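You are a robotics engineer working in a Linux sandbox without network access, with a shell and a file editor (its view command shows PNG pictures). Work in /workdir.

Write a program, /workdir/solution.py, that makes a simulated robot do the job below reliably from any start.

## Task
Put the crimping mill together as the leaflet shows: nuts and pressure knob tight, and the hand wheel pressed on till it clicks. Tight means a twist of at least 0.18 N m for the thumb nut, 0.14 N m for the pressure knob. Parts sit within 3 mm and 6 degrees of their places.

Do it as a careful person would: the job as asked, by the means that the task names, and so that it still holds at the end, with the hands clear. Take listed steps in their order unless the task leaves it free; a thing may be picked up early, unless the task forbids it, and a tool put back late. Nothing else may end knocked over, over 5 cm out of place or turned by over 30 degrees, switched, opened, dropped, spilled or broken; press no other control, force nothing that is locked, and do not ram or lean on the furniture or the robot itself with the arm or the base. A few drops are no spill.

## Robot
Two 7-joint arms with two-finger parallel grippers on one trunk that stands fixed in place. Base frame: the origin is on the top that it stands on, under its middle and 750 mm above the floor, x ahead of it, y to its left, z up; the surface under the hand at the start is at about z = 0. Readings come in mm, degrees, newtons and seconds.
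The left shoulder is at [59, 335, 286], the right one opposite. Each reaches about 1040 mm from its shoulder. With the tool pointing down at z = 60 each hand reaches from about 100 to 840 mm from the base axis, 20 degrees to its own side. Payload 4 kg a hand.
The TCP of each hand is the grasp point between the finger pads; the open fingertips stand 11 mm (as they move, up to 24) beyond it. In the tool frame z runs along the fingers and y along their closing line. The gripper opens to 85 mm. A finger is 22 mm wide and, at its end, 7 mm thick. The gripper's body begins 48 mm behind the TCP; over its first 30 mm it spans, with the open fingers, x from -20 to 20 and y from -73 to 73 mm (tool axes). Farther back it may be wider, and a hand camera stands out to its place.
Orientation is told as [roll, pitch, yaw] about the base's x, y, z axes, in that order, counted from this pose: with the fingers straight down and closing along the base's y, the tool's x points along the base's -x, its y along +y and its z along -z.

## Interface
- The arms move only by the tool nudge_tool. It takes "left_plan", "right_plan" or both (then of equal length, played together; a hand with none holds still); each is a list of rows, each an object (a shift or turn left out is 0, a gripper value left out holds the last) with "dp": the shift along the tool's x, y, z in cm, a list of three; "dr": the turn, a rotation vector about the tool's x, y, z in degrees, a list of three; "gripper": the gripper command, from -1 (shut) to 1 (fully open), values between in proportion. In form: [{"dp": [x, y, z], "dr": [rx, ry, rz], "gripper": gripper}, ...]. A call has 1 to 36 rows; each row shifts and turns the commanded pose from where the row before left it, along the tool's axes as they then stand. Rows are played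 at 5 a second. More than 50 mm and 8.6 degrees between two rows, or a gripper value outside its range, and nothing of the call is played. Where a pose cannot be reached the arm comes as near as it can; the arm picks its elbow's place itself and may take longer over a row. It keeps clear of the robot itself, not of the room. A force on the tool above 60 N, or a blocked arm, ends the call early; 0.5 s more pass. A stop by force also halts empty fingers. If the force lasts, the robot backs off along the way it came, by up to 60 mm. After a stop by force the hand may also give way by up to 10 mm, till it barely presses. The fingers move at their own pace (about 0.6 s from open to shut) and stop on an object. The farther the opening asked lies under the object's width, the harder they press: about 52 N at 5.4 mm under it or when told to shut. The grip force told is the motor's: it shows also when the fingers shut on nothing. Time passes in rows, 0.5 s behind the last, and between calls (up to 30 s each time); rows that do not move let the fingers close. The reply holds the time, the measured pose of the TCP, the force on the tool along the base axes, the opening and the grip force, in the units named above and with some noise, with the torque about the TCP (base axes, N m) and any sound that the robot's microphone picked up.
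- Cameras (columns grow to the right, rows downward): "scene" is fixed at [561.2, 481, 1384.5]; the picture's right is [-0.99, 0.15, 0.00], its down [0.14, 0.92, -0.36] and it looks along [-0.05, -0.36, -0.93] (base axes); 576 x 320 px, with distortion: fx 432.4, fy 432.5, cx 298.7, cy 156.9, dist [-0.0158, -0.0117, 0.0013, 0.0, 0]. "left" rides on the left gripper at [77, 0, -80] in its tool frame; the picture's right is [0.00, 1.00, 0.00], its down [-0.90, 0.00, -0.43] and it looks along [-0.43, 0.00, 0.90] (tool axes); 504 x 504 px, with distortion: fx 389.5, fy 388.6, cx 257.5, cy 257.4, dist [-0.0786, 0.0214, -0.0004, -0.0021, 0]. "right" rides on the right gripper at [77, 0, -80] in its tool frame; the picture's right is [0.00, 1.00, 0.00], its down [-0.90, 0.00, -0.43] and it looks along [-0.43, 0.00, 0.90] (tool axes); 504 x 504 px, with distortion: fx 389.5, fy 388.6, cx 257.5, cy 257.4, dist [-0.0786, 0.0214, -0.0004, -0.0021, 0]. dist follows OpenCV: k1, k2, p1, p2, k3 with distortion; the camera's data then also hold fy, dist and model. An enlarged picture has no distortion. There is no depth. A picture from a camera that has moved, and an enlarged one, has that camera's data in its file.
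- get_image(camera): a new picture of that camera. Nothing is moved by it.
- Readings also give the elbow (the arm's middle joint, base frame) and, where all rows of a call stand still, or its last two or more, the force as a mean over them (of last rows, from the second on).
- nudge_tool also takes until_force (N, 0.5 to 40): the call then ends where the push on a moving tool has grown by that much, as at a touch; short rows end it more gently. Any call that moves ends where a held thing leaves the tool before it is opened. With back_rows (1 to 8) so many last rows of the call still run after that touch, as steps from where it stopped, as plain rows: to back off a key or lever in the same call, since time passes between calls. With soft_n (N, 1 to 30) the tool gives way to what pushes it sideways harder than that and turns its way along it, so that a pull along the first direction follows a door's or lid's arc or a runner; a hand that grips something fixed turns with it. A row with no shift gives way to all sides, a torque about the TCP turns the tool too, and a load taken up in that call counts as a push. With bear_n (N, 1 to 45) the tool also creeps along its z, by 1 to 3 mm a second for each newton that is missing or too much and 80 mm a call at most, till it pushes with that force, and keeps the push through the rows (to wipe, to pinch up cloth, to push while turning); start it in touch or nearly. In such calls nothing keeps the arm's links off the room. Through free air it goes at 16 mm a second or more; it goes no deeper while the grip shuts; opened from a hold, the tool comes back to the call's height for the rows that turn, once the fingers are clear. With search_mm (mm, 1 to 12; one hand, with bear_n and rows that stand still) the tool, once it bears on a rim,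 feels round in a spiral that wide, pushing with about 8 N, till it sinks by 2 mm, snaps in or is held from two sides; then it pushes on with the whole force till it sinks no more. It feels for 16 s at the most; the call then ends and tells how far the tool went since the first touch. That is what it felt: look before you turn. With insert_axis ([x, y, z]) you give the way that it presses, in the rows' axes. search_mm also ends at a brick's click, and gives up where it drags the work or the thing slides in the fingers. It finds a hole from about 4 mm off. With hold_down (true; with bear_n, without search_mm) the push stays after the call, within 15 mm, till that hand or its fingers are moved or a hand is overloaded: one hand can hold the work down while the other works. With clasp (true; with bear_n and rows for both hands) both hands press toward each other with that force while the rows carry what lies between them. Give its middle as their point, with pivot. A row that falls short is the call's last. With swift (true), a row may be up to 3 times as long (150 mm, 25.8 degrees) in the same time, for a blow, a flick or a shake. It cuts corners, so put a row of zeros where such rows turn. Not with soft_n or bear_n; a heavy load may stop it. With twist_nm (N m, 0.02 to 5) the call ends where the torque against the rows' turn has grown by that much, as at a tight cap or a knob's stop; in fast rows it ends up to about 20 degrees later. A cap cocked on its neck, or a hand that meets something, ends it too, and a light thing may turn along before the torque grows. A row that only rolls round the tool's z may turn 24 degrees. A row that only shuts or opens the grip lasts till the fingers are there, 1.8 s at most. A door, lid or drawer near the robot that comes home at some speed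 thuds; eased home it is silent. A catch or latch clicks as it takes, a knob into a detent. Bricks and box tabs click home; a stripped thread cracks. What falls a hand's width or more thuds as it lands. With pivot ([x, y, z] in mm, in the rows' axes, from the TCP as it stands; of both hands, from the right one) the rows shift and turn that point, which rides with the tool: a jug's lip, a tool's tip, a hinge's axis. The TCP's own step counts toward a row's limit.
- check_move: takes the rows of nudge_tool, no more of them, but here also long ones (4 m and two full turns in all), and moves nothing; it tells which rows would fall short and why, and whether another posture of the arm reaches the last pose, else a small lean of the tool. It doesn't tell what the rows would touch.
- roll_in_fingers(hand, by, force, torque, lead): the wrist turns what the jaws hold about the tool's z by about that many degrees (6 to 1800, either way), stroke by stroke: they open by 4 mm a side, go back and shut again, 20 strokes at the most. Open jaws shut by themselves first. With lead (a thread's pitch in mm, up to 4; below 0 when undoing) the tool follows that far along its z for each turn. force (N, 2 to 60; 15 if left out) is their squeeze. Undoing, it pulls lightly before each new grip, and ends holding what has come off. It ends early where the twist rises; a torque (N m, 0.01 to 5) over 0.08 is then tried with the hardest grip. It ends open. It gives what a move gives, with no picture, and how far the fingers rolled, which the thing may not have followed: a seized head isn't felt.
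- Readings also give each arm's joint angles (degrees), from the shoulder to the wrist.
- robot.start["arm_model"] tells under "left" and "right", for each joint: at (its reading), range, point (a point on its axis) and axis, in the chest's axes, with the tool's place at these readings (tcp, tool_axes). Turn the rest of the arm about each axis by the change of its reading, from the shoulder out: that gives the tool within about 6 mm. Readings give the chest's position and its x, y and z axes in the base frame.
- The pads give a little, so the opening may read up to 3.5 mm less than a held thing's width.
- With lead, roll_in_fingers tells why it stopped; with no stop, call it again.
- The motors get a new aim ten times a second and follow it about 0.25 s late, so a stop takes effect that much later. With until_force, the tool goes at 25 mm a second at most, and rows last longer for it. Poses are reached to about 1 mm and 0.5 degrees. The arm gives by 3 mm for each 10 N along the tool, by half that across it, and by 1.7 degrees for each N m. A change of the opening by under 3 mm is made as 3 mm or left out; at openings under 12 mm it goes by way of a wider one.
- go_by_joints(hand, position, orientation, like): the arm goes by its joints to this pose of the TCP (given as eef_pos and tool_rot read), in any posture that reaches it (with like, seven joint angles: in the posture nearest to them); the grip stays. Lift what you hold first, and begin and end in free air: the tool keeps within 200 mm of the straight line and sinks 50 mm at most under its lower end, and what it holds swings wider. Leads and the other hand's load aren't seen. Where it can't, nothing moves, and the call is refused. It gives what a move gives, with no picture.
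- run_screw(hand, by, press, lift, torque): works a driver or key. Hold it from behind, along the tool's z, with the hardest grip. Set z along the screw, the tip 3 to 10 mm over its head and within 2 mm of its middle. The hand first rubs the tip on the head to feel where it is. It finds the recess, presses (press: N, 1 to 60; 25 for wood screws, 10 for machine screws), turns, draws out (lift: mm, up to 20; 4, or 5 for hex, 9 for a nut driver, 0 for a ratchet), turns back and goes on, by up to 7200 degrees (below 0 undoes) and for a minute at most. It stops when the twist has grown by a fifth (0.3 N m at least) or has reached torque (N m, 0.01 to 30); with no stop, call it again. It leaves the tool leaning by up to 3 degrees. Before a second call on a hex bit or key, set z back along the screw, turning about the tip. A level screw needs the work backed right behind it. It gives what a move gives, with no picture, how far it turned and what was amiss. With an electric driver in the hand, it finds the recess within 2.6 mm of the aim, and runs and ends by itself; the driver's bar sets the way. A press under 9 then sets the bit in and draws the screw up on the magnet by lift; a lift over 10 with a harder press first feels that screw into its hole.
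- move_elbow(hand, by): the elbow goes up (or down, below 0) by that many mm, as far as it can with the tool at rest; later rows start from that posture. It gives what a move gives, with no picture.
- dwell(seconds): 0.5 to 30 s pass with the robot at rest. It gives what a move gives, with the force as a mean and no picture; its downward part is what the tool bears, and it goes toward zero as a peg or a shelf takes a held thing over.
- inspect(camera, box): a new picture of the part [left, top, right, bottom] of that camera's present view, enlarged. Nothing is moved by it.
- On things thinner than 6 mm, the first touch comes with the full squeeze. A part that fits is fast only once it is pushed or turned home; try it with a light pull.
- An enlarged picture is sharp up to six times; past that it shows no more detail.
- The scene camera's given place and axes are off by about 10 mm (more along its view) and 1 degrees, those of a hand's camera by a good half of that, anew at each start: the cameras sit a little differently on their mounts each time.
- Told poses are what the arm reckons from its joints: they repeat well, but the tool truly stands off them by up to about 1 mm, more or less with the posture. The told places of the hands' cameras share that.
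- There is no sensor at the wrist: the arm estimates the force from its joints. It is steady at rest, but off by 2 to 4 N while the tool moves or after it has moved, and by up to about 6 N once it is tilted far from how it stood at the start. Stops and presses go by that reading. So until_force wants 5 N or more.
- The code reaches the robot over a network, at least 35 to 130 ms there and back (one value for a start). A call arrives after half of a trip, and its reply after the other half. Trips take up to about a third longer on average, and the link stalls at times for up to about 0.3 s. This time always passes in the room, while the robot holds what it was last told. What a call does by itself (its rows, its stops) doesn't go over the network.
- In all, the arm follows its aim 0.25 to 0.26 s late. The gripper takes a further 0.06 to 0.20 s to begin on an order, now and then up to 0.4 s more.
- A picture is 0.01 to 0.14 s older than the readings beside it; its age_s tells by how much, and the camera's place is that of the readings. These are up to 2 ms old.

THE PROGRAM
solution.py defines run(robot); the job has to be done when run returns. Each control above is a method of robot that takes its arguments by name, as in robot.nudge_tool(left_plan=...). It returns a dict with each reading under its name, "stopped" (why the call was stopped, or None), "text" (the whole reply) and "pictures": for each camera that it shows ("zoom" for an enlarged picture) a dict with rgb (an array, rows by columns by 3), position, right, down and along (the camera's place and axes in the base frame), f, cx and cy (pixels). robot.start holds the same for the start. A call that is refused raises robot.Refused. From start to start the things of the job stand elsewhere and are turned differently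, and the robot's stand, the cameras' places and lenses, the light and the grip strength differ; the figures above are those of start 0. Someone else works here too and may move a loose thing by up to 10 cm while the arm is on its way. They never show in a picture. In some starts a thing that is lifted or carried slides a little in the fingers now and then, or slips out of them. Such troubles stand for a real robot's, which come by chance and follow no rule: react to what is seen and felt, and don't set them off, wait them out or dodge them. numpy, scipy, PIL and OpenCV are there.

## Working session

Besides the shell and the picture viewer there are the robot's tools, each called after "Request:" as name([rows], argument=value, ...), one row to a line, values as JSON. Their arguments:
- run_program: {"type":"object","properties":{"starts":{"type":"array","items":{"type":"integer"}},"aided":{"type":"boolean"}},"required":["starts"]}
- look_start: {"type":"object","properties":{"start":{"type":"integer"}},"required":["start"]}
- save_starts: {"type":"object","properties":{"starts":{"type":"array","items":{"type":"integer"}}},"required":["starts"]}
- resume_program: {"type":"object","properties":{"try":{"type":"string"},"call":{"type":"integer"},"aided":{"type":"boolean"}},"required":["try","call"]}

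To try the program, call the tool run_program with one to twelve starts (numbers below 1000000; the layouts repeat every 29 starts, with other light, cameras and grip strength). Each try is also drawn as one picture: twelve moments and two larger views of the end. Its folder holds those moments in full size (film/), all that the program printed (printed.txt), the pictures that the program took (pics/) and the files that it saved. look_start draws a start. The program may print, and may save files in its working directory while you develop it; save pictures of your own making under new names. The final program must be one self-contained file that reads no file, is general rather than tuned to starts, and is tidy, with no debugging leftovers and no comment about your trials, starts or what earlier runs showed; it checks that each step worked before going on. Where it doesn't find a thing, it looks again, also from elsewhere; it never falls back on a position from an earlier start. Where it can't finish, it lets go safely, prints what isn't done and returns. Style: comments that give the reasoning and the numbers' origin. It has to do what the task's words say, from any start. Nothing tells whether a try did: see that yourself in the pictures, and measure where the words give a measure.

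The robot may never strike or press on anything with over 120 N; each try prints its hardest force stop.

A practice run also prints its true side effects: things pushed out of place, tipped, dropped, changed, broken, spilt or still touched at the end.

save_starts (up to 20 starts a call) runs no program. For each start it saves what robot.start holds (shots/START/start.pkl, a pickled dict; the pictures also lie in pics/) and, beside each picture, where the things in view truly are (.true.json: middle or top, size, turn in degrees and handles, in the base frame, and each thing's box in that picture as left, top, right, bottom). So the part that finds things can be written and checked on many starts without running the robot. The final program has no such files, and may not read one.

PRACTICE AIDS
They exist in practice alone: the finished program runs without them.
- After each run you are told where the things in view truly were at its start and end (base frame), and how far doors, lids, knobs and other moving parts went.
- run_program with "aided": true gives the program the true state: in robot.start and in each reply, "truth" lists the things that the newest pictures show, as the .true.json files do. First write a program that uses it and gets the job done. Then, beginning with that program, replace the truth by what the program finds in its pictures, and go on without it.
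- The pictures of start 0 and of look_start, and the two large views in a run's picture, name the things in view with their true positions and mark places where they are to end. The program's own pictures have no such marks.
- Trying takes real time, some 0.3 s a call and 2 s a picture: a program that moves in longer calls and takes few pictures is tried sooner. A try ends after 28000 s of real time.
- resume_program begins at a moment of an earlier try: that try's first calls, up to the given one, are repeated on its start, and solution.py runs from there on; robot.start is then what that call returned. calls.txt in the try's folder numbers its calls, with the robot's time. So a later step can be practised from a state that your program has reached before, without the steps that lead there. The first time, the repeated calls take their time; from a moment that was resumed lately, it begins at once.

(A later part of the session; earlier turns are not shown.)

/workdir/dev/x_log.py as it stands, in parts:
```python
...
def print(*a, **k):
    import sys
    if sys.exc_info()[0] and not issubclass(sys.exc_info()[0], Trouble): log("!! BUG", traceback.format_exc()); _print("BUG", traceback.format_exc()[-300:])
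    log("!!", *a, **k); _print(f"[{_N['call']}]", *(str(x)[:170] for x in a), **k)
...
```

```bash
cd /workdir/runs; grep -v '^      #' 038_start211/log.txt | cut -c1-190 | tail -60
```

```text
   load firm 0.75 n 336 slid 0.87 SLID moved [-2.82  0.36  4.19 -0.05  0.4  -0.12]
   load firm 0.80 n 336 slid 0.89 SLID moved [-3.21  0.34  4.64 -0.07  0.86  0.03]
   frame True sup 0.99 n 41 moved [-0.07  0.22 -0.02 -0.    0.   -0.07]
   load firm 0.90 n 206 slid 0.90  moved [ 0.15  0.05  0.12  0.04 -0.19 -0.39]
   frame True sup 0.93 n 66 moved [ 0.35 -0.07 -0.14  0.   -0.    0.16]
   load firm 0.84 n 348 slid 0.86  moved [-0.09  0.02 -0.08 -0.07 -0.1   0.25]
   frame True sup 0.96 n 43 moved [-0.16  0.08  0.09  0.    0.01 -0.13]
   load firm 0.91 n 206 slid 0.91  moved [ 0.23  0.01  0.05  0.08 -0.26 -0.21]
   frame True sup 0.92 n 64 moved [ 0.11  0.16  0.06  0.01 -0.03  0.02]
   load firm 0.85 n 346 slid 0.85  moved [-0.12  0.07 -0.04 -0.11 -0.33  0.37]
   frame True sup 0.99 n 42 moved [-0.16 -0.21  0.11 -0.01  0.03  0.01]
   load firm 0.89 n 202 slid 0.92  moved [ 0.37 -0.1   0.08  0.09 -0.39 -0.25]
   frame True sup 0.93 n 62 moved [ 0.25 -0.2  -0.2  -0.01 -0.    0.21]
   load firm 0.34 n 339 slid 0.87 SLID moved [-0.08 -0.22  2.52  0.06 -5.3   0.24]
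   load firm 0.39 n 342 slid 0.90 SLID moved [-0.05 -0.25  2.44  0.09 -5.39  0.25]
   frame True sup 0.99 n 42 moved [-0.4   0.44  0.    0.01 -0.02 -0.36]
   load firm 0.89 n 332 slid 0.87  moved [ 0.5  -0.05 -0.04 -0.04 -0.98  0.29]
   frame True sup 0.96 n 55 moved [ 0.24 -0.45  0.14  0.   -0.    0.15]
   load firm 0.87 n 330 slid 0.86  moved [ 0.02  0.01 -0.03  0.01 -0.03 -0.01]
   frame True sup 0.96 n 55 moved [ 0.12  0.02 -0.01 -0.01 -0.01  0.06]
   load firm 0.91 n 350 slid 0.91  moved [-0.58  0.04  0.08  0.18  1.04 -0.33]
   frame True sup 0.99 n 47 moved [-0.01 -0.18 -0.01 -0.    0.   -0.  ]
   load firm 0.87 n 330 slid 0.86  moved [ 0.57 -0.   -0.05 -0.18 -1.01  0.37]
   frame True sup 0.97 n 55 moved [-0.25  0.2  -0.01  0.   -0.   -0.02]
   load firm 0.92 n 350 slid 0.92  moved [-0.56 -0.02  0.06  0.18  0.98 -0.37]
   frame True sup 0.97 n 79 moved [-0.13  0.56 -0.1   0.01  0.03 -0.37]
   load firm 0.89 n 331 slid 0.85  moved [ 0.56  0.04 -0.05 -0.18 -1.03  0.34]
   frame True sup 0.97 n 55 moved [ 0.27 -0.38 -0.07 -0.01 -0.02  0.33]
   load firm 0.93 n 350 slid 0.93  moved [-0.55 -0.03  0.06  0.18  0.99 -0.34]
   frame True sup 0.98 n 47 moved [-0.07 -0.12  0.28  0.01 -0.01  0.05]
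   load firm 0.89 n 330 slid 0.87  moved [ 0.57 -0.   -0.02 -0.18 -1.01  0.34]
   frame True sup 0.96 n 55 moved [-0.06 -0.1   0.04 -0.01 -0.   -0.06]
   load firm 0.88 n 330 slid 0.86  moved [ 0.01  0.   -0.04 -0.01 -0.01  0.03]
   frame True sup 0.98 n 54 moved [ 0.12 -0.1   0.02 -0.    0.01  0.05]
   load firm 0.91 n 350 slid 0.91  moved [-0.57 -0.02  0.06  0.22  0.94 -0.44]
   frame True sup 0.81 n 79 moved [ 0.31  0.13  0.06 -0.   -0.02  0.07]
   load firm 0.88 n 330 slid 0.85  moved [ 0.58  0.03 -0.06 -0.22 -1.03  0.43]
   frame True sup 0.97 n 55 moved [-0.27  0.27 -0.03  0.    0.   -0.08]
!! Trying again: the hand wheel stops 12.2 mm short of its seat.
   load firm 0.92 n 348 slid 0.92  moved [-0.58  0.01 -0.07 -0.01  1.21  0.11]
   frame True sup 0.97 n 131 moved [-0.28 -0.24 -0.16  0.02  0.03 -0.  ]
== hand wheel at call 910 t 1906.4 real 3767 cpu 463
   read hand wheel merit 0.78 at [431.8 367.5  28.7] tilt 7 moved [  0.43  -0.12  -0.54 -20.54  -2.48   4.7 ]
   plan hand wheel  left cost 2.9 drop 0.0 tilt 21 lean 15 hold 1.00 w 45.6
   frame True sup 0.91 n 280 moved [ 0.11  0.12 -0.37  0.   -0.01  0.  ]
   load firm 0.79 n 356 slid 0.84  moved [-0.27  0.41  0.66  0.16  1.02 -0.18]
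   frame True sup 0.85 n 78 moved [-0.46  0.22  0.19 -0.01  0.01 -0.05]
   load firm 0.81 n 356 slid 0.90 SLID moved [-2.39 -0.06  2.49  0.    2.13 -0.16]
   load firm 0.82 n 356 slid 0.91 SLID moved [-2.43 -0.12  2.56  0.02  2.35 -0.07]
   frame True sup 0.83 n 159 moved [-0.21 -0.27 -0.03 -0.    0.01 -0.01]
   load firm 0.84 n 361 slid 0.85  moved [ 0.11  0.26  0.14  0.19 -0.28 -0.33]
   frame True sup 0.83 n 108 moved [ 0.17  0.12  0.09  0.   -0.01 -0.04]
   inserted [-0.19  0.47  0.75  0.14  0.25  0.12]
   frame True sup 0.83 n 362 moved [ 0.51 -0.18 -0.01  0.01  0.    0.01]
   seat hand wheel off [ 1.33  0.81  0.78 13.67 -0.69  0.61] 35 [(0.87, 546, 32.7), (0.85, 548, 32.7), (0.84, 550, 34.1)]
   press plan right cost 3.6 lean 20 aside 30 tq 8.3 crank [-0.01  0.96 -0.28] way [-0.83 -0.56 -0.  ] tcp [414.65 -33.43  48.8 ]
   frame True sup 0.78 n 61 moved [ 0.36 -0.6  -0.29 -0.02 -0.01  0.16]
   NOTE #976 right F=[-21.7, -13.9, 6.8] ['heard: snap']
   pressed
!! missing [] 2039.9 3966
```

```bash
cd /workdir/runs; grep -v '^      #' 038_start222/log.txt | cut -c1-190 | sed -n '/== pressure knob/,$p' | head -80; echo; echo ======; grep -v '^      #' 038_start217/log.txt | cut -c1-190 | sed -n '/== hand wheel/,$p' | head -70
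```

```text
== pressure knob at call 633 t 1292.7 real 2911 cpu 363
   read pressure knob merit 0.92 at [90.3 89.5 17.5] tilt 0 moved [ 2.48  0.95  1.02 -0.19 -0.13 -0.07]
   plan pressure knob  right cost 1.5 drop 0.0 tilt 0 lean 0 hold 1.00 w 33.6
   load firm 0.96 n 292 slid 0.96  moved [-0.18  0.22  0.41  0.05  0.55 -0.  ]
   frame True sup 0.67 n 136 moved [ 0.02  0.49 -0.26 -0.04 -0.03  0.01]
   load firm 0.97 n 302 slid 0.96  moved [-0.03 -0.04 -0.01  0.02  0.18 -0.  ]
   frame True sup 0.74 n 124 moved [ 0.    0.21 -0.15 -0.01  0.    0.  ]
   load firm 0.96 n 312 slid 0.95  moved [ 0.05  0.02  0.03 -0.04 -0.23  0.  ]
   frame True sup 0.73 n 127 moved [-0.07 -0.1   0.14 -0.    0.   -0.03]
   load firm 0.96 n 312 slid 0.96  moved [-0.   -0.01 -0.02  0.06  0.15 -0.  ]
   frame True sup 0.74 n 125 moved [-0.   -0.23  0.06  0.   -0.   -0.  ]
   load firm 0.96 n 292 slid 0.96  moved [ 0.04  0.01  0.03 -0.03 -0.2  -0.  ]
   frame True sup 0.73 n 124 moved [ 0.17  0.33 -0.03  0.   -0.    0.01]
   load firm 0.97 n 312 slid 0.97  moved [ 0.01  0.01 -0.02  0.01  0.12  0.  ]
   frame True sup 0.75 n 126 moved [-0.36 -0.22  0.05 -0.01 -0.    0.03]
   load firm 0.97 n 312 slid 0.97  moved [-0.   -0.02  0.03  0.02 -0.07 -0.  ]
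   frame True sup 0.64 n 136 moved [ 0.14  0.39  0.09  0.   -0.    0.04]
   load firm 0.96 n 302 slid 0.97  moved [ 0.04 -0.    0.02 -0.03  0.07  0.  ]
   frame True sup 0.74 n 128 moved [ 0.01 -0.37 -0.1   0.   -0.   -0.01]
   load firm 0.97 n 300 slid 0.96  moved [ 0.05  0.09 -0.02 -0.03 -0.25  0.  ]
   frame True sup 0.70 n 126 moved [ 0.21 -0.04 -0.11 -0.    0.   -0.06]
   load firm 0.96 n 310 slid 0.96  moved [ 0.02 -0.06  0.03  0.01  0.02 -0.  ]
   frame True sup 0.74 n 124 moved [-0.2   0.33 -0.01 -0.    0.    0.07]
   load firm 0.96 n 310 slid 0.97  moved [-0.04  0.01 -0.03  0.06  0.   -0.  ]
   frame True sup 0.71 n 125 moved [-0.05 -0.14  0.1  -0.    0.   -0.06]
   load firm 0.96 n 300 slid 0.96  moved [ 0.    0.03  0.03 -0.06  0.03  0.  ]
   frame True sup 0.74 n 124 moved [ 0.25  0.04 -0.16  0.01 -0.   -0.  ]
   load firm 0.96 n 301 slid 0.95  moved [ 0.07 -0.01  0.01  0.01 -0.14 -0.  ]
   frame True sup 0.74 n 128 moved [-0.36  0.07  0.01  0.    0.    0.11]
   load firm 0.97 n 308 slid 0.96  moved [ 0.01 -0.   -0.03  0.02 -0.01 -0.  ]
   frame True sup 0.72 n 128 moved [ 0.15 -0.4   0.04 -0.    0.   -0.1 ]
   load firm 0.96 n 292 slid 0.95  moved [-0.06  0.01  0.02 -0.03  0.2   0.  ]
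   frame True sup 0.70 n 127 moved [ 0.22  0.09  0.08 -0.   -0.   -0.02]
   load firm 0.95 n 306 slid 0.94  moved [ 0.05  0.01 -0.02  0.02 -0.17 -0.  ]
   frame True sup 0.72 n 125 moved [-0.09  0.21 -0.08  0.   -0.    0.01]
!! Trying again: the pressure knob stops 10.6 mm short of its seat.
   load firm 0.92 n 308 slid 0.93  moved [ 0.1  -0.06  0.04  0.01 -0.21 -0.  ]
   frame True sup 0.90 n 114 moved [ 0.42 -2.91  0.39  0.    0.   -0.04]
== pressure knob at call 754 t 1449.3 real 3195 cpu 372
   read pressure knob merit 0.89 at [90.  90.8 18.5] tilt 3 moved [-0.67  1.94  1.09  2.19  1.77  0.13]
   plan pressure knob  right cost 3.2 drop 0.0 tilt 3 lean 0 hold 1.00 w 33.6
   load firm 0.93 n 307 slid 0.93  moved [-0.14 -0.18  0.33 -0.14 -0.01 -0.  ]
   frame True sup 0.96 n 203 moved [-0.5   0.11 -0.36  0.02 -0.02  0.02]
   load firm 0.92 n 307 slid 0.92  moved [-0.02  0.01 -0.02  0.    0.09 -0.  ]
   frame True sup 0.97 n 207 moved [ 0.03 -0.07  0.05 -0.   -0.    0.01]
   inserted [0.36 0.52 7.17 0.32 0.47 0.2 ]
   turned True [  0.54  -0.5    3.47   0.54   0.27 173.3 ]
   frame True sup 0.95 n 192 moved [ 0.05 -0.45  0.32 -0.06  0.    0.08]
   seat pressure knob off [ 0.25 -0.3  -0.23 -1.57  0.31 -0.  ] 5 [(0.93, 304, 88.8), (0.93, 304, 87.7), (0.72, 304, 91.6)]
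== hand wheel at call 788 t 1625.4 real 3568 cpu 378
   read hand wheel merit 0.81 at [121.6 142.5  30.5] tilt 2 moved [ -1.81  -0.17  -1.5  -16.68  -0.58   0.72]
   plan hand wheel  right cost 6.1 drop 0.0 tilt 23 lean 21 hold 0.76 w 45.6
   frame True sup 0.94 n 296 moved [ 0.32  0.35 -0.21  0.01  0.03 -0.07]
   load firm 0.81 n 406 slid 0.82  moved [-0.27  0.24  0.05  0.08 -0.12  0.28]
   frame True sup 0.95 n 83 moved [-0.54  0.3  -0.2   0.03 -0.01 -0.2 ]
   load firm 0.79 n 406 slid 0.82  moved [ 0.07  0.04  0.04 -0.01 -0.06 -0.04]
   frame True sup 0.95 n 105 moved [-0.   -0.27  0.14 -0.   -0.01  0.01]
   inserted [ 0.18 -0.08  0.63  0.09 -0.11 -0.07]
   frame True sup 0.90 n 420 moved [ 0.13  0.03 -0.08  0.01 -0.01  0.15]
   seat hand wheel off [ 0.27  0.39  0.59 17.43  0.04 -0.16] 35 [(0.8, 516, 32.9), (0.76, 537, 32.9), (0.76, 516, 32.9)]
   press plan right cost 18.8 lean 44 aside -40 tq 11.0 crank [0.   1.   0.04] way [-0.05  1.    0.  ] tcp [450.61  53.27  40.2 ]
   frame True sup 0.85 n 140 moved [-0.25  0.24  0.23 -0.    0.02 -0.56]
   NOTE #834 right F=[0.8, 17.0, -4.0] ['heard: snap']
   pressed
!! missing [] 1732.1 3770

======
== hand wheel at call 727 t 1638.2 real 3307 cpu 397
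   read hand wheel merit 0.93 at [453.1 231.3  29.9] tilt 0 moved [ 0.64  0.4  -0.18 -0.08  0.04 -0.19]
   plan hand wheel  left cost 1.9 drop 0.0 tilt 10 lean 31 hold 1.00 w 45.6
   frame True sup 1.00 n 34 moved [-1.2   0.28  0.   -0.02  0.    0.11]
   load firm 0.88 n 332 slid 0.88  moved [-0.07  0.27  0.21  0.26 -0.45 -0.33]
   frame True sup 1.00 n 95 moved [ 0.42 -0.28  0.86  0.03  0.08 -0.21]
   load firm 0.87 n 226 slid 0.84  moved [ 0.04 -0.03  0.06 -0.05  0.01  0.06]
   frame True sup 0.99 n 122 moved [-0.01 -0.16 -0.01  0.02 -0.01  0.09]
   inserted [ 1.13  0.04  0.11 -0.03  0.09 -0.28]
   frame True sup 0.95 n 285 moved [-0.17  0.22  0.22 -0.01  0.01  0.  ]
   frame True sup 0.79 n 367 moved [ 0.15  0.05 -0.67  0.03 -0.06  0.13]
   seat hand wheel off [  0.53  -0.08  -1.13 -16.67   0.5   -0.16] 70 [(0.83, 862, 33.3), (0.81, 862, 33.4), (0.77, 872, 33.3)]
   press plan left cost inf lean 20 aside -40 tq 10.8 crank [0.01 0.97 0.23] way [-0.79  0.62 -0.  ] tcp [ 421.85 -156.9    47.53]
!! Trying again: no way is found to press on the hand wheel.
   frame True sup 0.97 n 122 moved [ 1.01 -0.25  0.04 -0.05 -0.01 -0.06]
== hand wheel at call 772 t 1710.8 real 3398 cpu 408
   frame True sup 0.86 n 204 moved [ 0.21  0.44 -0.15 -0.06  0.02 -0.02]
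   seat hand wheel off [  0.48  -0.39  -1.32 -14.94  -0.46   0.05] 35 [(0.88, 468, 33.3), (0.87, 470, 33.6), (0.85, 460, 35.9)]
   press plan left cost inf lean 20 aside -40 tq 10.8 crank [-0.01  0.97  0.26] way [-0.79  0.62 -0.  ] tcp [ 420.99 -156.07   47.59]
   read hand wheel merit 0.70 at [ 440.9 -156.5   31.8] tilt 4 moved [ 0.57  1.62 -0.28  3.73  0.84 -0.96]
   plan hand wheel  right cost 5.5 drop 0.0 tilt 38 lean 20 hold 0.92 w 45.6
   load firm 0.77 n 376 slid 0.85 SLID moved [-2.05 -0.07  2.18 -0.01  1.34  0.16]
   load firm 0.76 n 374 slid 0.86 SLID moved [-2.86  0.06  2.94 -0.03  1.86  0.28]
   frame True sup 1.00 n 25 moved [-0.2  -0.34 -0.28  0.04 -0.02 -0.04]
   load firm 0.86 n 357 slid 0.87  moved [-0.1   0.    0.05  0.05  0.14  0.04]
   frame True sup 1.00 n 15 moved [-0.11  0.07  0.    0.   -0.    0.08]
   load firm 0.85 n 380 slid 0.88  moved [ 0.62 -0.03 -0.19 -0.02 -1.03 -0.12]
   frame True sup 1.00 n 16 moved [ 0.05  0.13  0.01  0.   -0.   -0.08]
   load firm 0.85 n 359 slid 0.85  moved [-0.57  0.06  0.18  0.03  0.94  0.13]
   frame True sup 1.00 n 17 moved [-0.18 -0.08 -0.01 -0.    0.   -0.01]
   load firm 0.86 n 360 slid 0.86  moved [-0.03 -0.02  0.01  0.01  0.07 -0.04]
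   frame True sup 1.00 n 16 moved [-0.1  -0.12 -0.01  0.   -0.   -0.07]
   load firm 0.85 n 379 slid 0.83  moved [ 0.59 -0.08 -0.19 -0.03 -0.99 -0.09]
   frame True sup 1.00 n 16 moved [ 0.1   0.28  0.02  0.   -0.    0.03]
   load firm 0.86 n 359 slid 0.86  moved [-0.55  0.11  0.16  0.02  0.87  0.13]
   frame True sup 1.00 n 16 moved [ 0.13 -0.16 -0.01 -0.   -0.    0.05]
   load firm 0.86 n 356 slid 0.86  moved [-0.06 -0.01  0.05  0.    0.17 -0.04]
   frame True sup 1.00 n 15 moved [ 0.08 -0.12 -0.01 -0.    0.    0.04]
   load firm 0.83 n 380 slid 0.88  moved [ 0.67 -0.15 -0.23 -0.01 -1.16 -0.1 ]
   frame True sup 1.00 n 16 moved [-0.1  -0.09 -0.01  0.   -0.   -0.  ]
   load firm 0.86 n 358 slid 0.85  moved [-0.6   0.18  0.22  0.01  1.02  0.15]
   frame True sup 1.00 n 17 moved [ 0.02  0.28  0.02  0.   -0.   -0.01]
   load firm 0.85 n 358 slid 0.86  moved [-0.07 -0.01  0.01  0.    0.12 -0.04]
   frame True sup 1.00 n 15 moved [ 0.05 -0.02 -0.   -0.    0.    0.08]
   load firm 0.85 n 378 slid 0.83  moved [ 0.7  -0.11 -0.23 -0.02 -1.27 -0.14]
   frame True sup 1.00 n 17 moved [-0.16 -0.08 -0.01 -0.    0.   -0.07]
   load firm 0.86 n 358 slid 0.86  moved [-0.63  0.1   0.22  0.    1.05  0.22]
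   frame True sup 1.00 n 16 moved [ 0.14  0.02  0.    0.   -0.   -0.1 ]
   load firm 0.87 n 359 slid 0.88  moved [-0.05 -0.03 -0.    0.02  0.11 -0.08]
   frame True sup 1.00 n 16 moved [-0.13  0.1   0.   -0.    0.    0.07]
   load firm 0.86 n 378 slid 0.83  moved [ 0.69 -0.09 -0.22 -0.01 -1.17 -0.12]
   frame True sup 1.00 n 16 moved [ 0.07  0.02  0.   -0.   -0.   -0.05]
   load firm 0.87 n 356 slid 0.87  moved [-0.58  0.13  0.22 -0.01  0.98  0.2 ]
   frame True sup 1.00 n 16 moved [-0.04 -0.16 -0.01 -0.    0.   -0.05]
   load firm 0.86 n 359 slid 0.87  moved [-0.09 -0.06  0.01 -0.    0.14 -0.1 ]
   frame True sup 1.00 n 15 moved [-0.17  0.12  0.    0.    0.    0.05]
   load firm 0.86 n 378 slid 0.84  moved [ 0.32  0.02 -0.09  0.   -0.54  0.07]
   frame True sup 1.00 n 17 moved [ 0.1 -0.   0.  -0.  -0.  -0. ]
   load firm 0.86 n 358 slid 0.86  moved [-0.31 -0.01  0.09  0.02  0.56 -0.08]
   frame True sup 1.00 n 16 moved [ 0.2  -0.03  0.    0.   -0.   -0.03]
   inserted [ 1.94  3.4   1.3  -0.12 -0.    0.08]
   frame True sup 1.00 n 84 moved [-0.16 -0.05 -0.24  0.02 -0.    0.14]
   seat hand wheel off [-0.4   0.12 -0.52 -3.45 -0.04  1.96] 35 [(0.8, 206, 33.2), (0.74, 208, 35.9), (0.72, 206, 33.2)]
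   press plan left cost 0.9 lean 20 aside 30 tq 6.0 crank [-0.    0.95 -0.32] way [-0.79  0.62  0.  ] tcp [ 434.91 -140.5    49.12]
   frame True sup 0.88 n 60 moved [-0.49 -0.    0.39 -0.    0.    0.29]
   NOTE #893 left F=[-20.6, 23.6, 11.9] ['heard: snap']
   pressed
!! missing [] 1875.6 3754
```

```bash
cd /workdir/runs; grep -n -B25 -A12 'stays 131' 038_start220/log.txt | cut -c1-220
```

```text
592-   load firm 0.86 n 270 slid 0.85  moved [-0.01 -0.01 -0.01 -0.04  0.    0.  ]
593-   frame True sup 0.95 n 274 moved [0.15 0.24 0.02 0.01 0.   0.11]
594-      #589 t=883.4 real=4.2 nudge_ r n=8 {'until_force': 8} p=[381.2, -22.9, 104.9] r=[-0.1, 0.2, 130.7] F=[1.6, 0.0, -2.8] M=[0.23, 0.35, -0.24] w=56.0 g=40.9 
595-   inserted [-0.21 -0.14 -0.33  0.02  0.17  0.08]
596-      #590 t=884.6 real=1.4 nudge_ r n=1  p=[381.2, -22.9, 104.9] r=[-0.1, 0.2, 130.7] F=[1.6, 0.0, -1.2] M=[0.24, 0.36, -0.23] w=60.5 g=0.0 
597-      #591 t=886.3 real=1.6 nudge_ r n=6  p=[381.3, -23.1, 140.3] r=[-0.2, 0.2, 130.7] F=[0.4, -0.8, 0.2] M=[0.2, 0.11, -0.15] w=60.5 g=0.1 
598-      #592 t=887.3 real=0.8 nudge_ r n=1  p=[381.3, -23.1, 140.2] r=[-0.2, 0.2, 130.7] F=[0.4, -0.7, 0.2] M=[0.19, 0.11, -0.16] w=85.2 g=0.0 
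599-   frame True sup 0.93 n 394 moved [-0.19 -0.4  -0.27  0.01  0.03 -0.17]
600-   seat yoke off [-0.57  0.29  0.52  0.45  0.01  0.18] 13 [(0.86, 422, 94.1), (0.85, 422, 93.9), (0.83, 422, 94.2)]
601-== thumb nut at call 594 t 887.3 real 1928 cpu 364
602-      #595 t=894.4 real=5.8 nudge_ r n=10  p=[170.1, 69.0, 288.9] r=[-0.1, 0.1, 142.3] F=[-0.6, 0.4, -0.3] M=[0.15, -0.05, -0.2] w=85.2 g=0.0  j=[80, 16, 7, 92, -2, 73, -110]
603-      #596 t=897.0 real=2.7 nudge_ r n=10  p=[6.1, 140.0, 294.9] r=[-0.3, 0.3, 149.0] F=[1.0, 0.1, 0.3] M=[0.13, 0.12, -0.13] w=85.2 g=0.1  j=[98, 23, 1, 79, 0, 77, -127]
604-      #597 t=899.1 real=2.0 nudge_ r n=8  p=[-29.4, 155.7, 82.2] r=[-0.1, 0.0, 150.0] F=[0.1, 0.1, -0.8] M=[0.18, 0.04, -0.03] w=85.2 g=0.0 
605-      #599 t=900.4 real=1.2 nudge_ r n=3  p=[22.0, 184.9, 72.6] r=[-0.1, 0.0, 150.0] F=[0.3, -0.7, 0.1] M=[0.13, 0.27, 0.02] w=85.2 g=0.0 
606-   read thumb nut merit 0.90 at [ 21.7 185.9   7.2] tilt 0 moved [-0.01  1.    0.14  0.18  0.21  0.06]
607-   plan thumb nut  right cost 4.3 drop 0.0 tilt 5 lean 5 hold 1.00 w 25.6
608-      #601 t=904.2 real=3.2 nudge_ r n=1  p=[21.8, 184.7, 72.8] r=[-0.2, 0.0, 150.0] F=[0.6, -0.7, 0.0] M=[0.12, 0.3, 0.01] w=34.5 g=0.1 
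609-      #602 t=906.9 real=2.4 nudge_ r n=10  p=[21.6, 184.1, 124.4] r=[-1.7, 3.2, -149.6] F=[-1.7, -1.1, -0.1] M=[0.25, -0.18, -0.21] w=34.5 g=0.1  j=[86, 38, -15, 90, 15, 51, -76]
610-      #603 t=909.3 real=2.2 nudge_ r n=10  p=[20.5, 183.6, 193.8] r=[-0.2, 5.3, -120.2] F=[0.1, -2.3, 0.2] M=[0.44, 0.12, -0.12] w=34.5 g=0.1 ['right hand out of reach, approached as far as the arm can: row 9 (row 9:
611-      #604 t=910.0 real=0.7 nudge_ r n=5  p=[20.5, 183.8, 192.6] r=[-0.2, 5.3, -120.2] F=[-0.5, -1.9, -0.6] M=[0.41, 0.04, -0.1] w=34.5 g=0.1 ['right hand out of reach, approached as far as the arm can: row 1 (row 1:
612-      #605 t=911.2 real=1.0 move_e r n=0 {'by': 300} p=[20.7, 183.8, 192.8] r=[-0.2, 5.3, -120.2] F=[-1.1, -0.4, -0.7] M=[0.09, -0.03, -0.13] w=34.5 g=0.1 ['right hand out of reach, approached as far as the arm can: 
613-      #606 t=913.0 real=1.7 nudge_ r n=10  p=[21.0, 183.5, 195.1] r=[-0.1, 5.0, -119.7] F=[-0.2, -0.7, -0.7] M=[0.34, 0.02, -0.09] w=34.5 g=0.1 ['right hand out of reach, approached as far as the arm can: row 6 (row 
614-      #607 t=913.8 real=0.8 move_e r n=0 {'by': 300} p=[21.0, 183.4, 195.4] r=[-0.1, 5.0, -119.7] F=[-0.1, -0.7, -0.5] M=[0.35, 0.02, -0.08] w=34.5 g=0.0 ['right hand out of reach, approached as far as the arm can: r
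615-      #608 t=915.6 real=1.7 nudge_ r n=10  p=[20.7, 184.0, 193.9] r=[-0.3, 5.2, -120.2] F=[0.9, -0.2, -1.1] M=[0.18, 0.21, -0.14] w=34.5 g=0.1 ['right hand out of reach, approached as far as the arm can: row 6 (row 6
616-      #609 t=916.5 real=0.8 move_e r n=0 {'by': 300} p=[20.7, 183.9, 193.8] r=[-0.3, 5.2, -120.2] F=[1.0, -0.2, -1.1] M=[0.18, 0.22, -0.14] w=34.5 g=0.1 ['right hand out of reach, approached as far as the arm can: ro
617:!! Trying again: the right hand stays 131 mm and 0 degrees short of its goal.
618-      #610 t=917.2 real=0.7 nudge_ l n=1  p=[421.3, 594.4, 365.9] r=[-0.1, -0.1, -144.0] F=[0.2, 1.2, -1.1] M=[-0.18, 0.03, 0.22] w=85.2 g=0.0 
619-      #611 t=918.4 real=1.0 nudge_ r n=1  p=[20.7, 184.0, 193.9] r=[-0.3, 5.2, -120.2] F=[1.0, -0.2, -1.1] M=[0.19, 0.22, -0.14] w=85.2 g=0.1 
620-      #612 t=921.1 real=2.4 nudge_ r n=10  p=[192.5, 51.6, 282.3] r=[7.2, 16.8, -109.6] F=[0.1, 1.8, -0.9] M=[-0.23, 0.09, -0.1] w=85.2 g=0.0  j=[67, 5, -12, 110, 14, 51, -16]
621-      #613 t=923.2 real=1.9 nudge_ r n=8  p=[345.2, -72.1, 311.9] r=[-2.7, 29.9, -140.7] F=[-1.5, 1.5, -2.1] M=[-0.17, -0.35, -0.17] w=85.2 g=0.0 
622-   frame True sup 0.91 n 154 moved [-0.25  0.51 -0.02 -0.   -0.03  0.05]
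623-== thumb nut at call 614 t 923.2 real 1969 cpu 371
624-      #615 t=935.3 real=9.5 nudge_ r n=10  p=[384.8, -331.2, 330.4] r=[-13.1, 7.6, 163.6] F=[0.4, 0.8, -0.8] M=[-0.13, 0.08, -0.05] w=85.2 g=0.1  j=[29, -7, 37, 109, -8, 67, -5]
625-      #616 t=937.6 real=2.0 nudge_ r n=9  p=[420.9, -595.1, 364.2] r=[-0.3, -0.3, 144.3] F=[0.3, -1.0, -1.8] M=[0.22, 0.18, -0.07] w=85.2 g=0.1 
626-      #617 t=939.6 real=1.6 move_e r n=0 {'by': 300} p=[420.9, -594.6, 365.0] r=[-0.2, -0.1, 144.3] F=[1.4, -1.5, 0.3] M=[0.32, 0.34, -0.06] w=85.2 g=0.1 ['right hand out of reach, approached as far as the arm can: r
627-      #618 t=942.2 real=2.4 nudge_ l n=10  p=[251.5, 444.0, 158.3] r=[-5.0, -10.5, -156.5] F=[0.5, 0.3, 0.6] M=[0.1, 0.09, 0.15] w=85.2 g=0.1  j=[-8, 10, 18, 130, 3, 51, 1]
628-      #619 t=943.6 real=1.6 nudge_ l n=4  p=[206.6, 403.7, 103.3] r=[-4.4, -13.8, -163.7] F=[-1.3, 2.8, 1.1] M=[-0.22, -0.18, 0.23] w=85.2 g=0.0 
629-      #621 t=944.9 real=1.2 nudge_ l n=3  p=[263.6, 420.0, 78.0] r=[-4.4, -13.8, -163.7] F=[0.0, 0.7, 0.6] M=[-0.08, -0.02, 0.2] w=85.2 g=0.1 
```

```bash
cd /workdir/runs; ls 038_start213/film | head -20; python3 -c "
from PIL import Image
im=Image.open('038_start213/film.png'); print(im.size)
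import glob
for f in sorted(glob.glob('038_start213/film/*')): print(f, Image.open(f).size if f.endswith('png') else '')
"; ls /workdir/dev/*.py | tr '\n' ' '
```

```text
00_0s.png
01_31s.png
02_88s.png
03_136s.png
04_253s.png
05_393s.png
06_546s.png
07_832s.png
08_976s.png
09_1162s.png
10_1461s.png
11_1685s.png
(1280, 1000)
038_start213/film/00_0s.png (640, 400)
038_start213/film/01_31s.png (640, 400)
038_start213/film/02_88s.png (640, 400)
038_start213/film/03_136s.png (640, 400)
038_start213/film/04_253s.png (640, 400)
038_start213/film/05_393s.png (640, 400)
038_start213/film/06_546s.png (640, 400)
038_start213/film/07_832s.png (640, 400)
038_start213/film/08_976s.png (640, 400)
038_start213/film/09_1162s.png (640, 400)
038_start213/film/10_1461s.png (640, 400)
038_start213/film/11_1685s.png (640, 400)
/workdir/dev/_e.py /workdir/dev/_t.py /workdir/dev/build.py /workdir/dev/crops.py /workdir/dev/dims.py /workdir/dev/dv.py /workdir/dev/ed.py /workdir/dev/ik.py /workdir/dev/m0_geom.py /workdir/dev/m1_parts.py /workdir/dev/m2_fit.py /workdir/dev/m3_arm.py /workdir/dev/m4_plan.py /workdir/dev/m5_find.py /workdir/dev/m6_room.py /workdir/dev/m7_job.py /workdir/dev/m9_run.py /workdir/dev/mosaic.py /workdir/dev/p2.py /workdir/dev/pm.py /workdir/dev/sheet.py /workdir/dev/t.py /workdir/dev/t10.py /workdir/dev/t11.py /workdir/dev/t12.py /workdir/dev/t13.py /workdir/dev/t14.py /workdir/dev/t15.py /workdir/dev/t16.py /workdir/dev/t17.py /workdir/dev/t2.py /workdir/dev/t3.py /workdir/dev/t4.py /workdir/dev/t5.py /workdir/dev/t6.py /workdir/dev/t7.py /workdir/dev/t8.py /workdir/dev/t9.py /workdir/dev/x_col.py /workdir/dev/x_drop.py /workdir/dev/x_exp.py /workdir/dev/x_log.py /workdir/dev/x_res.py /workdir/dev/x_run.py /workdir/dev/xlib.py 
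```

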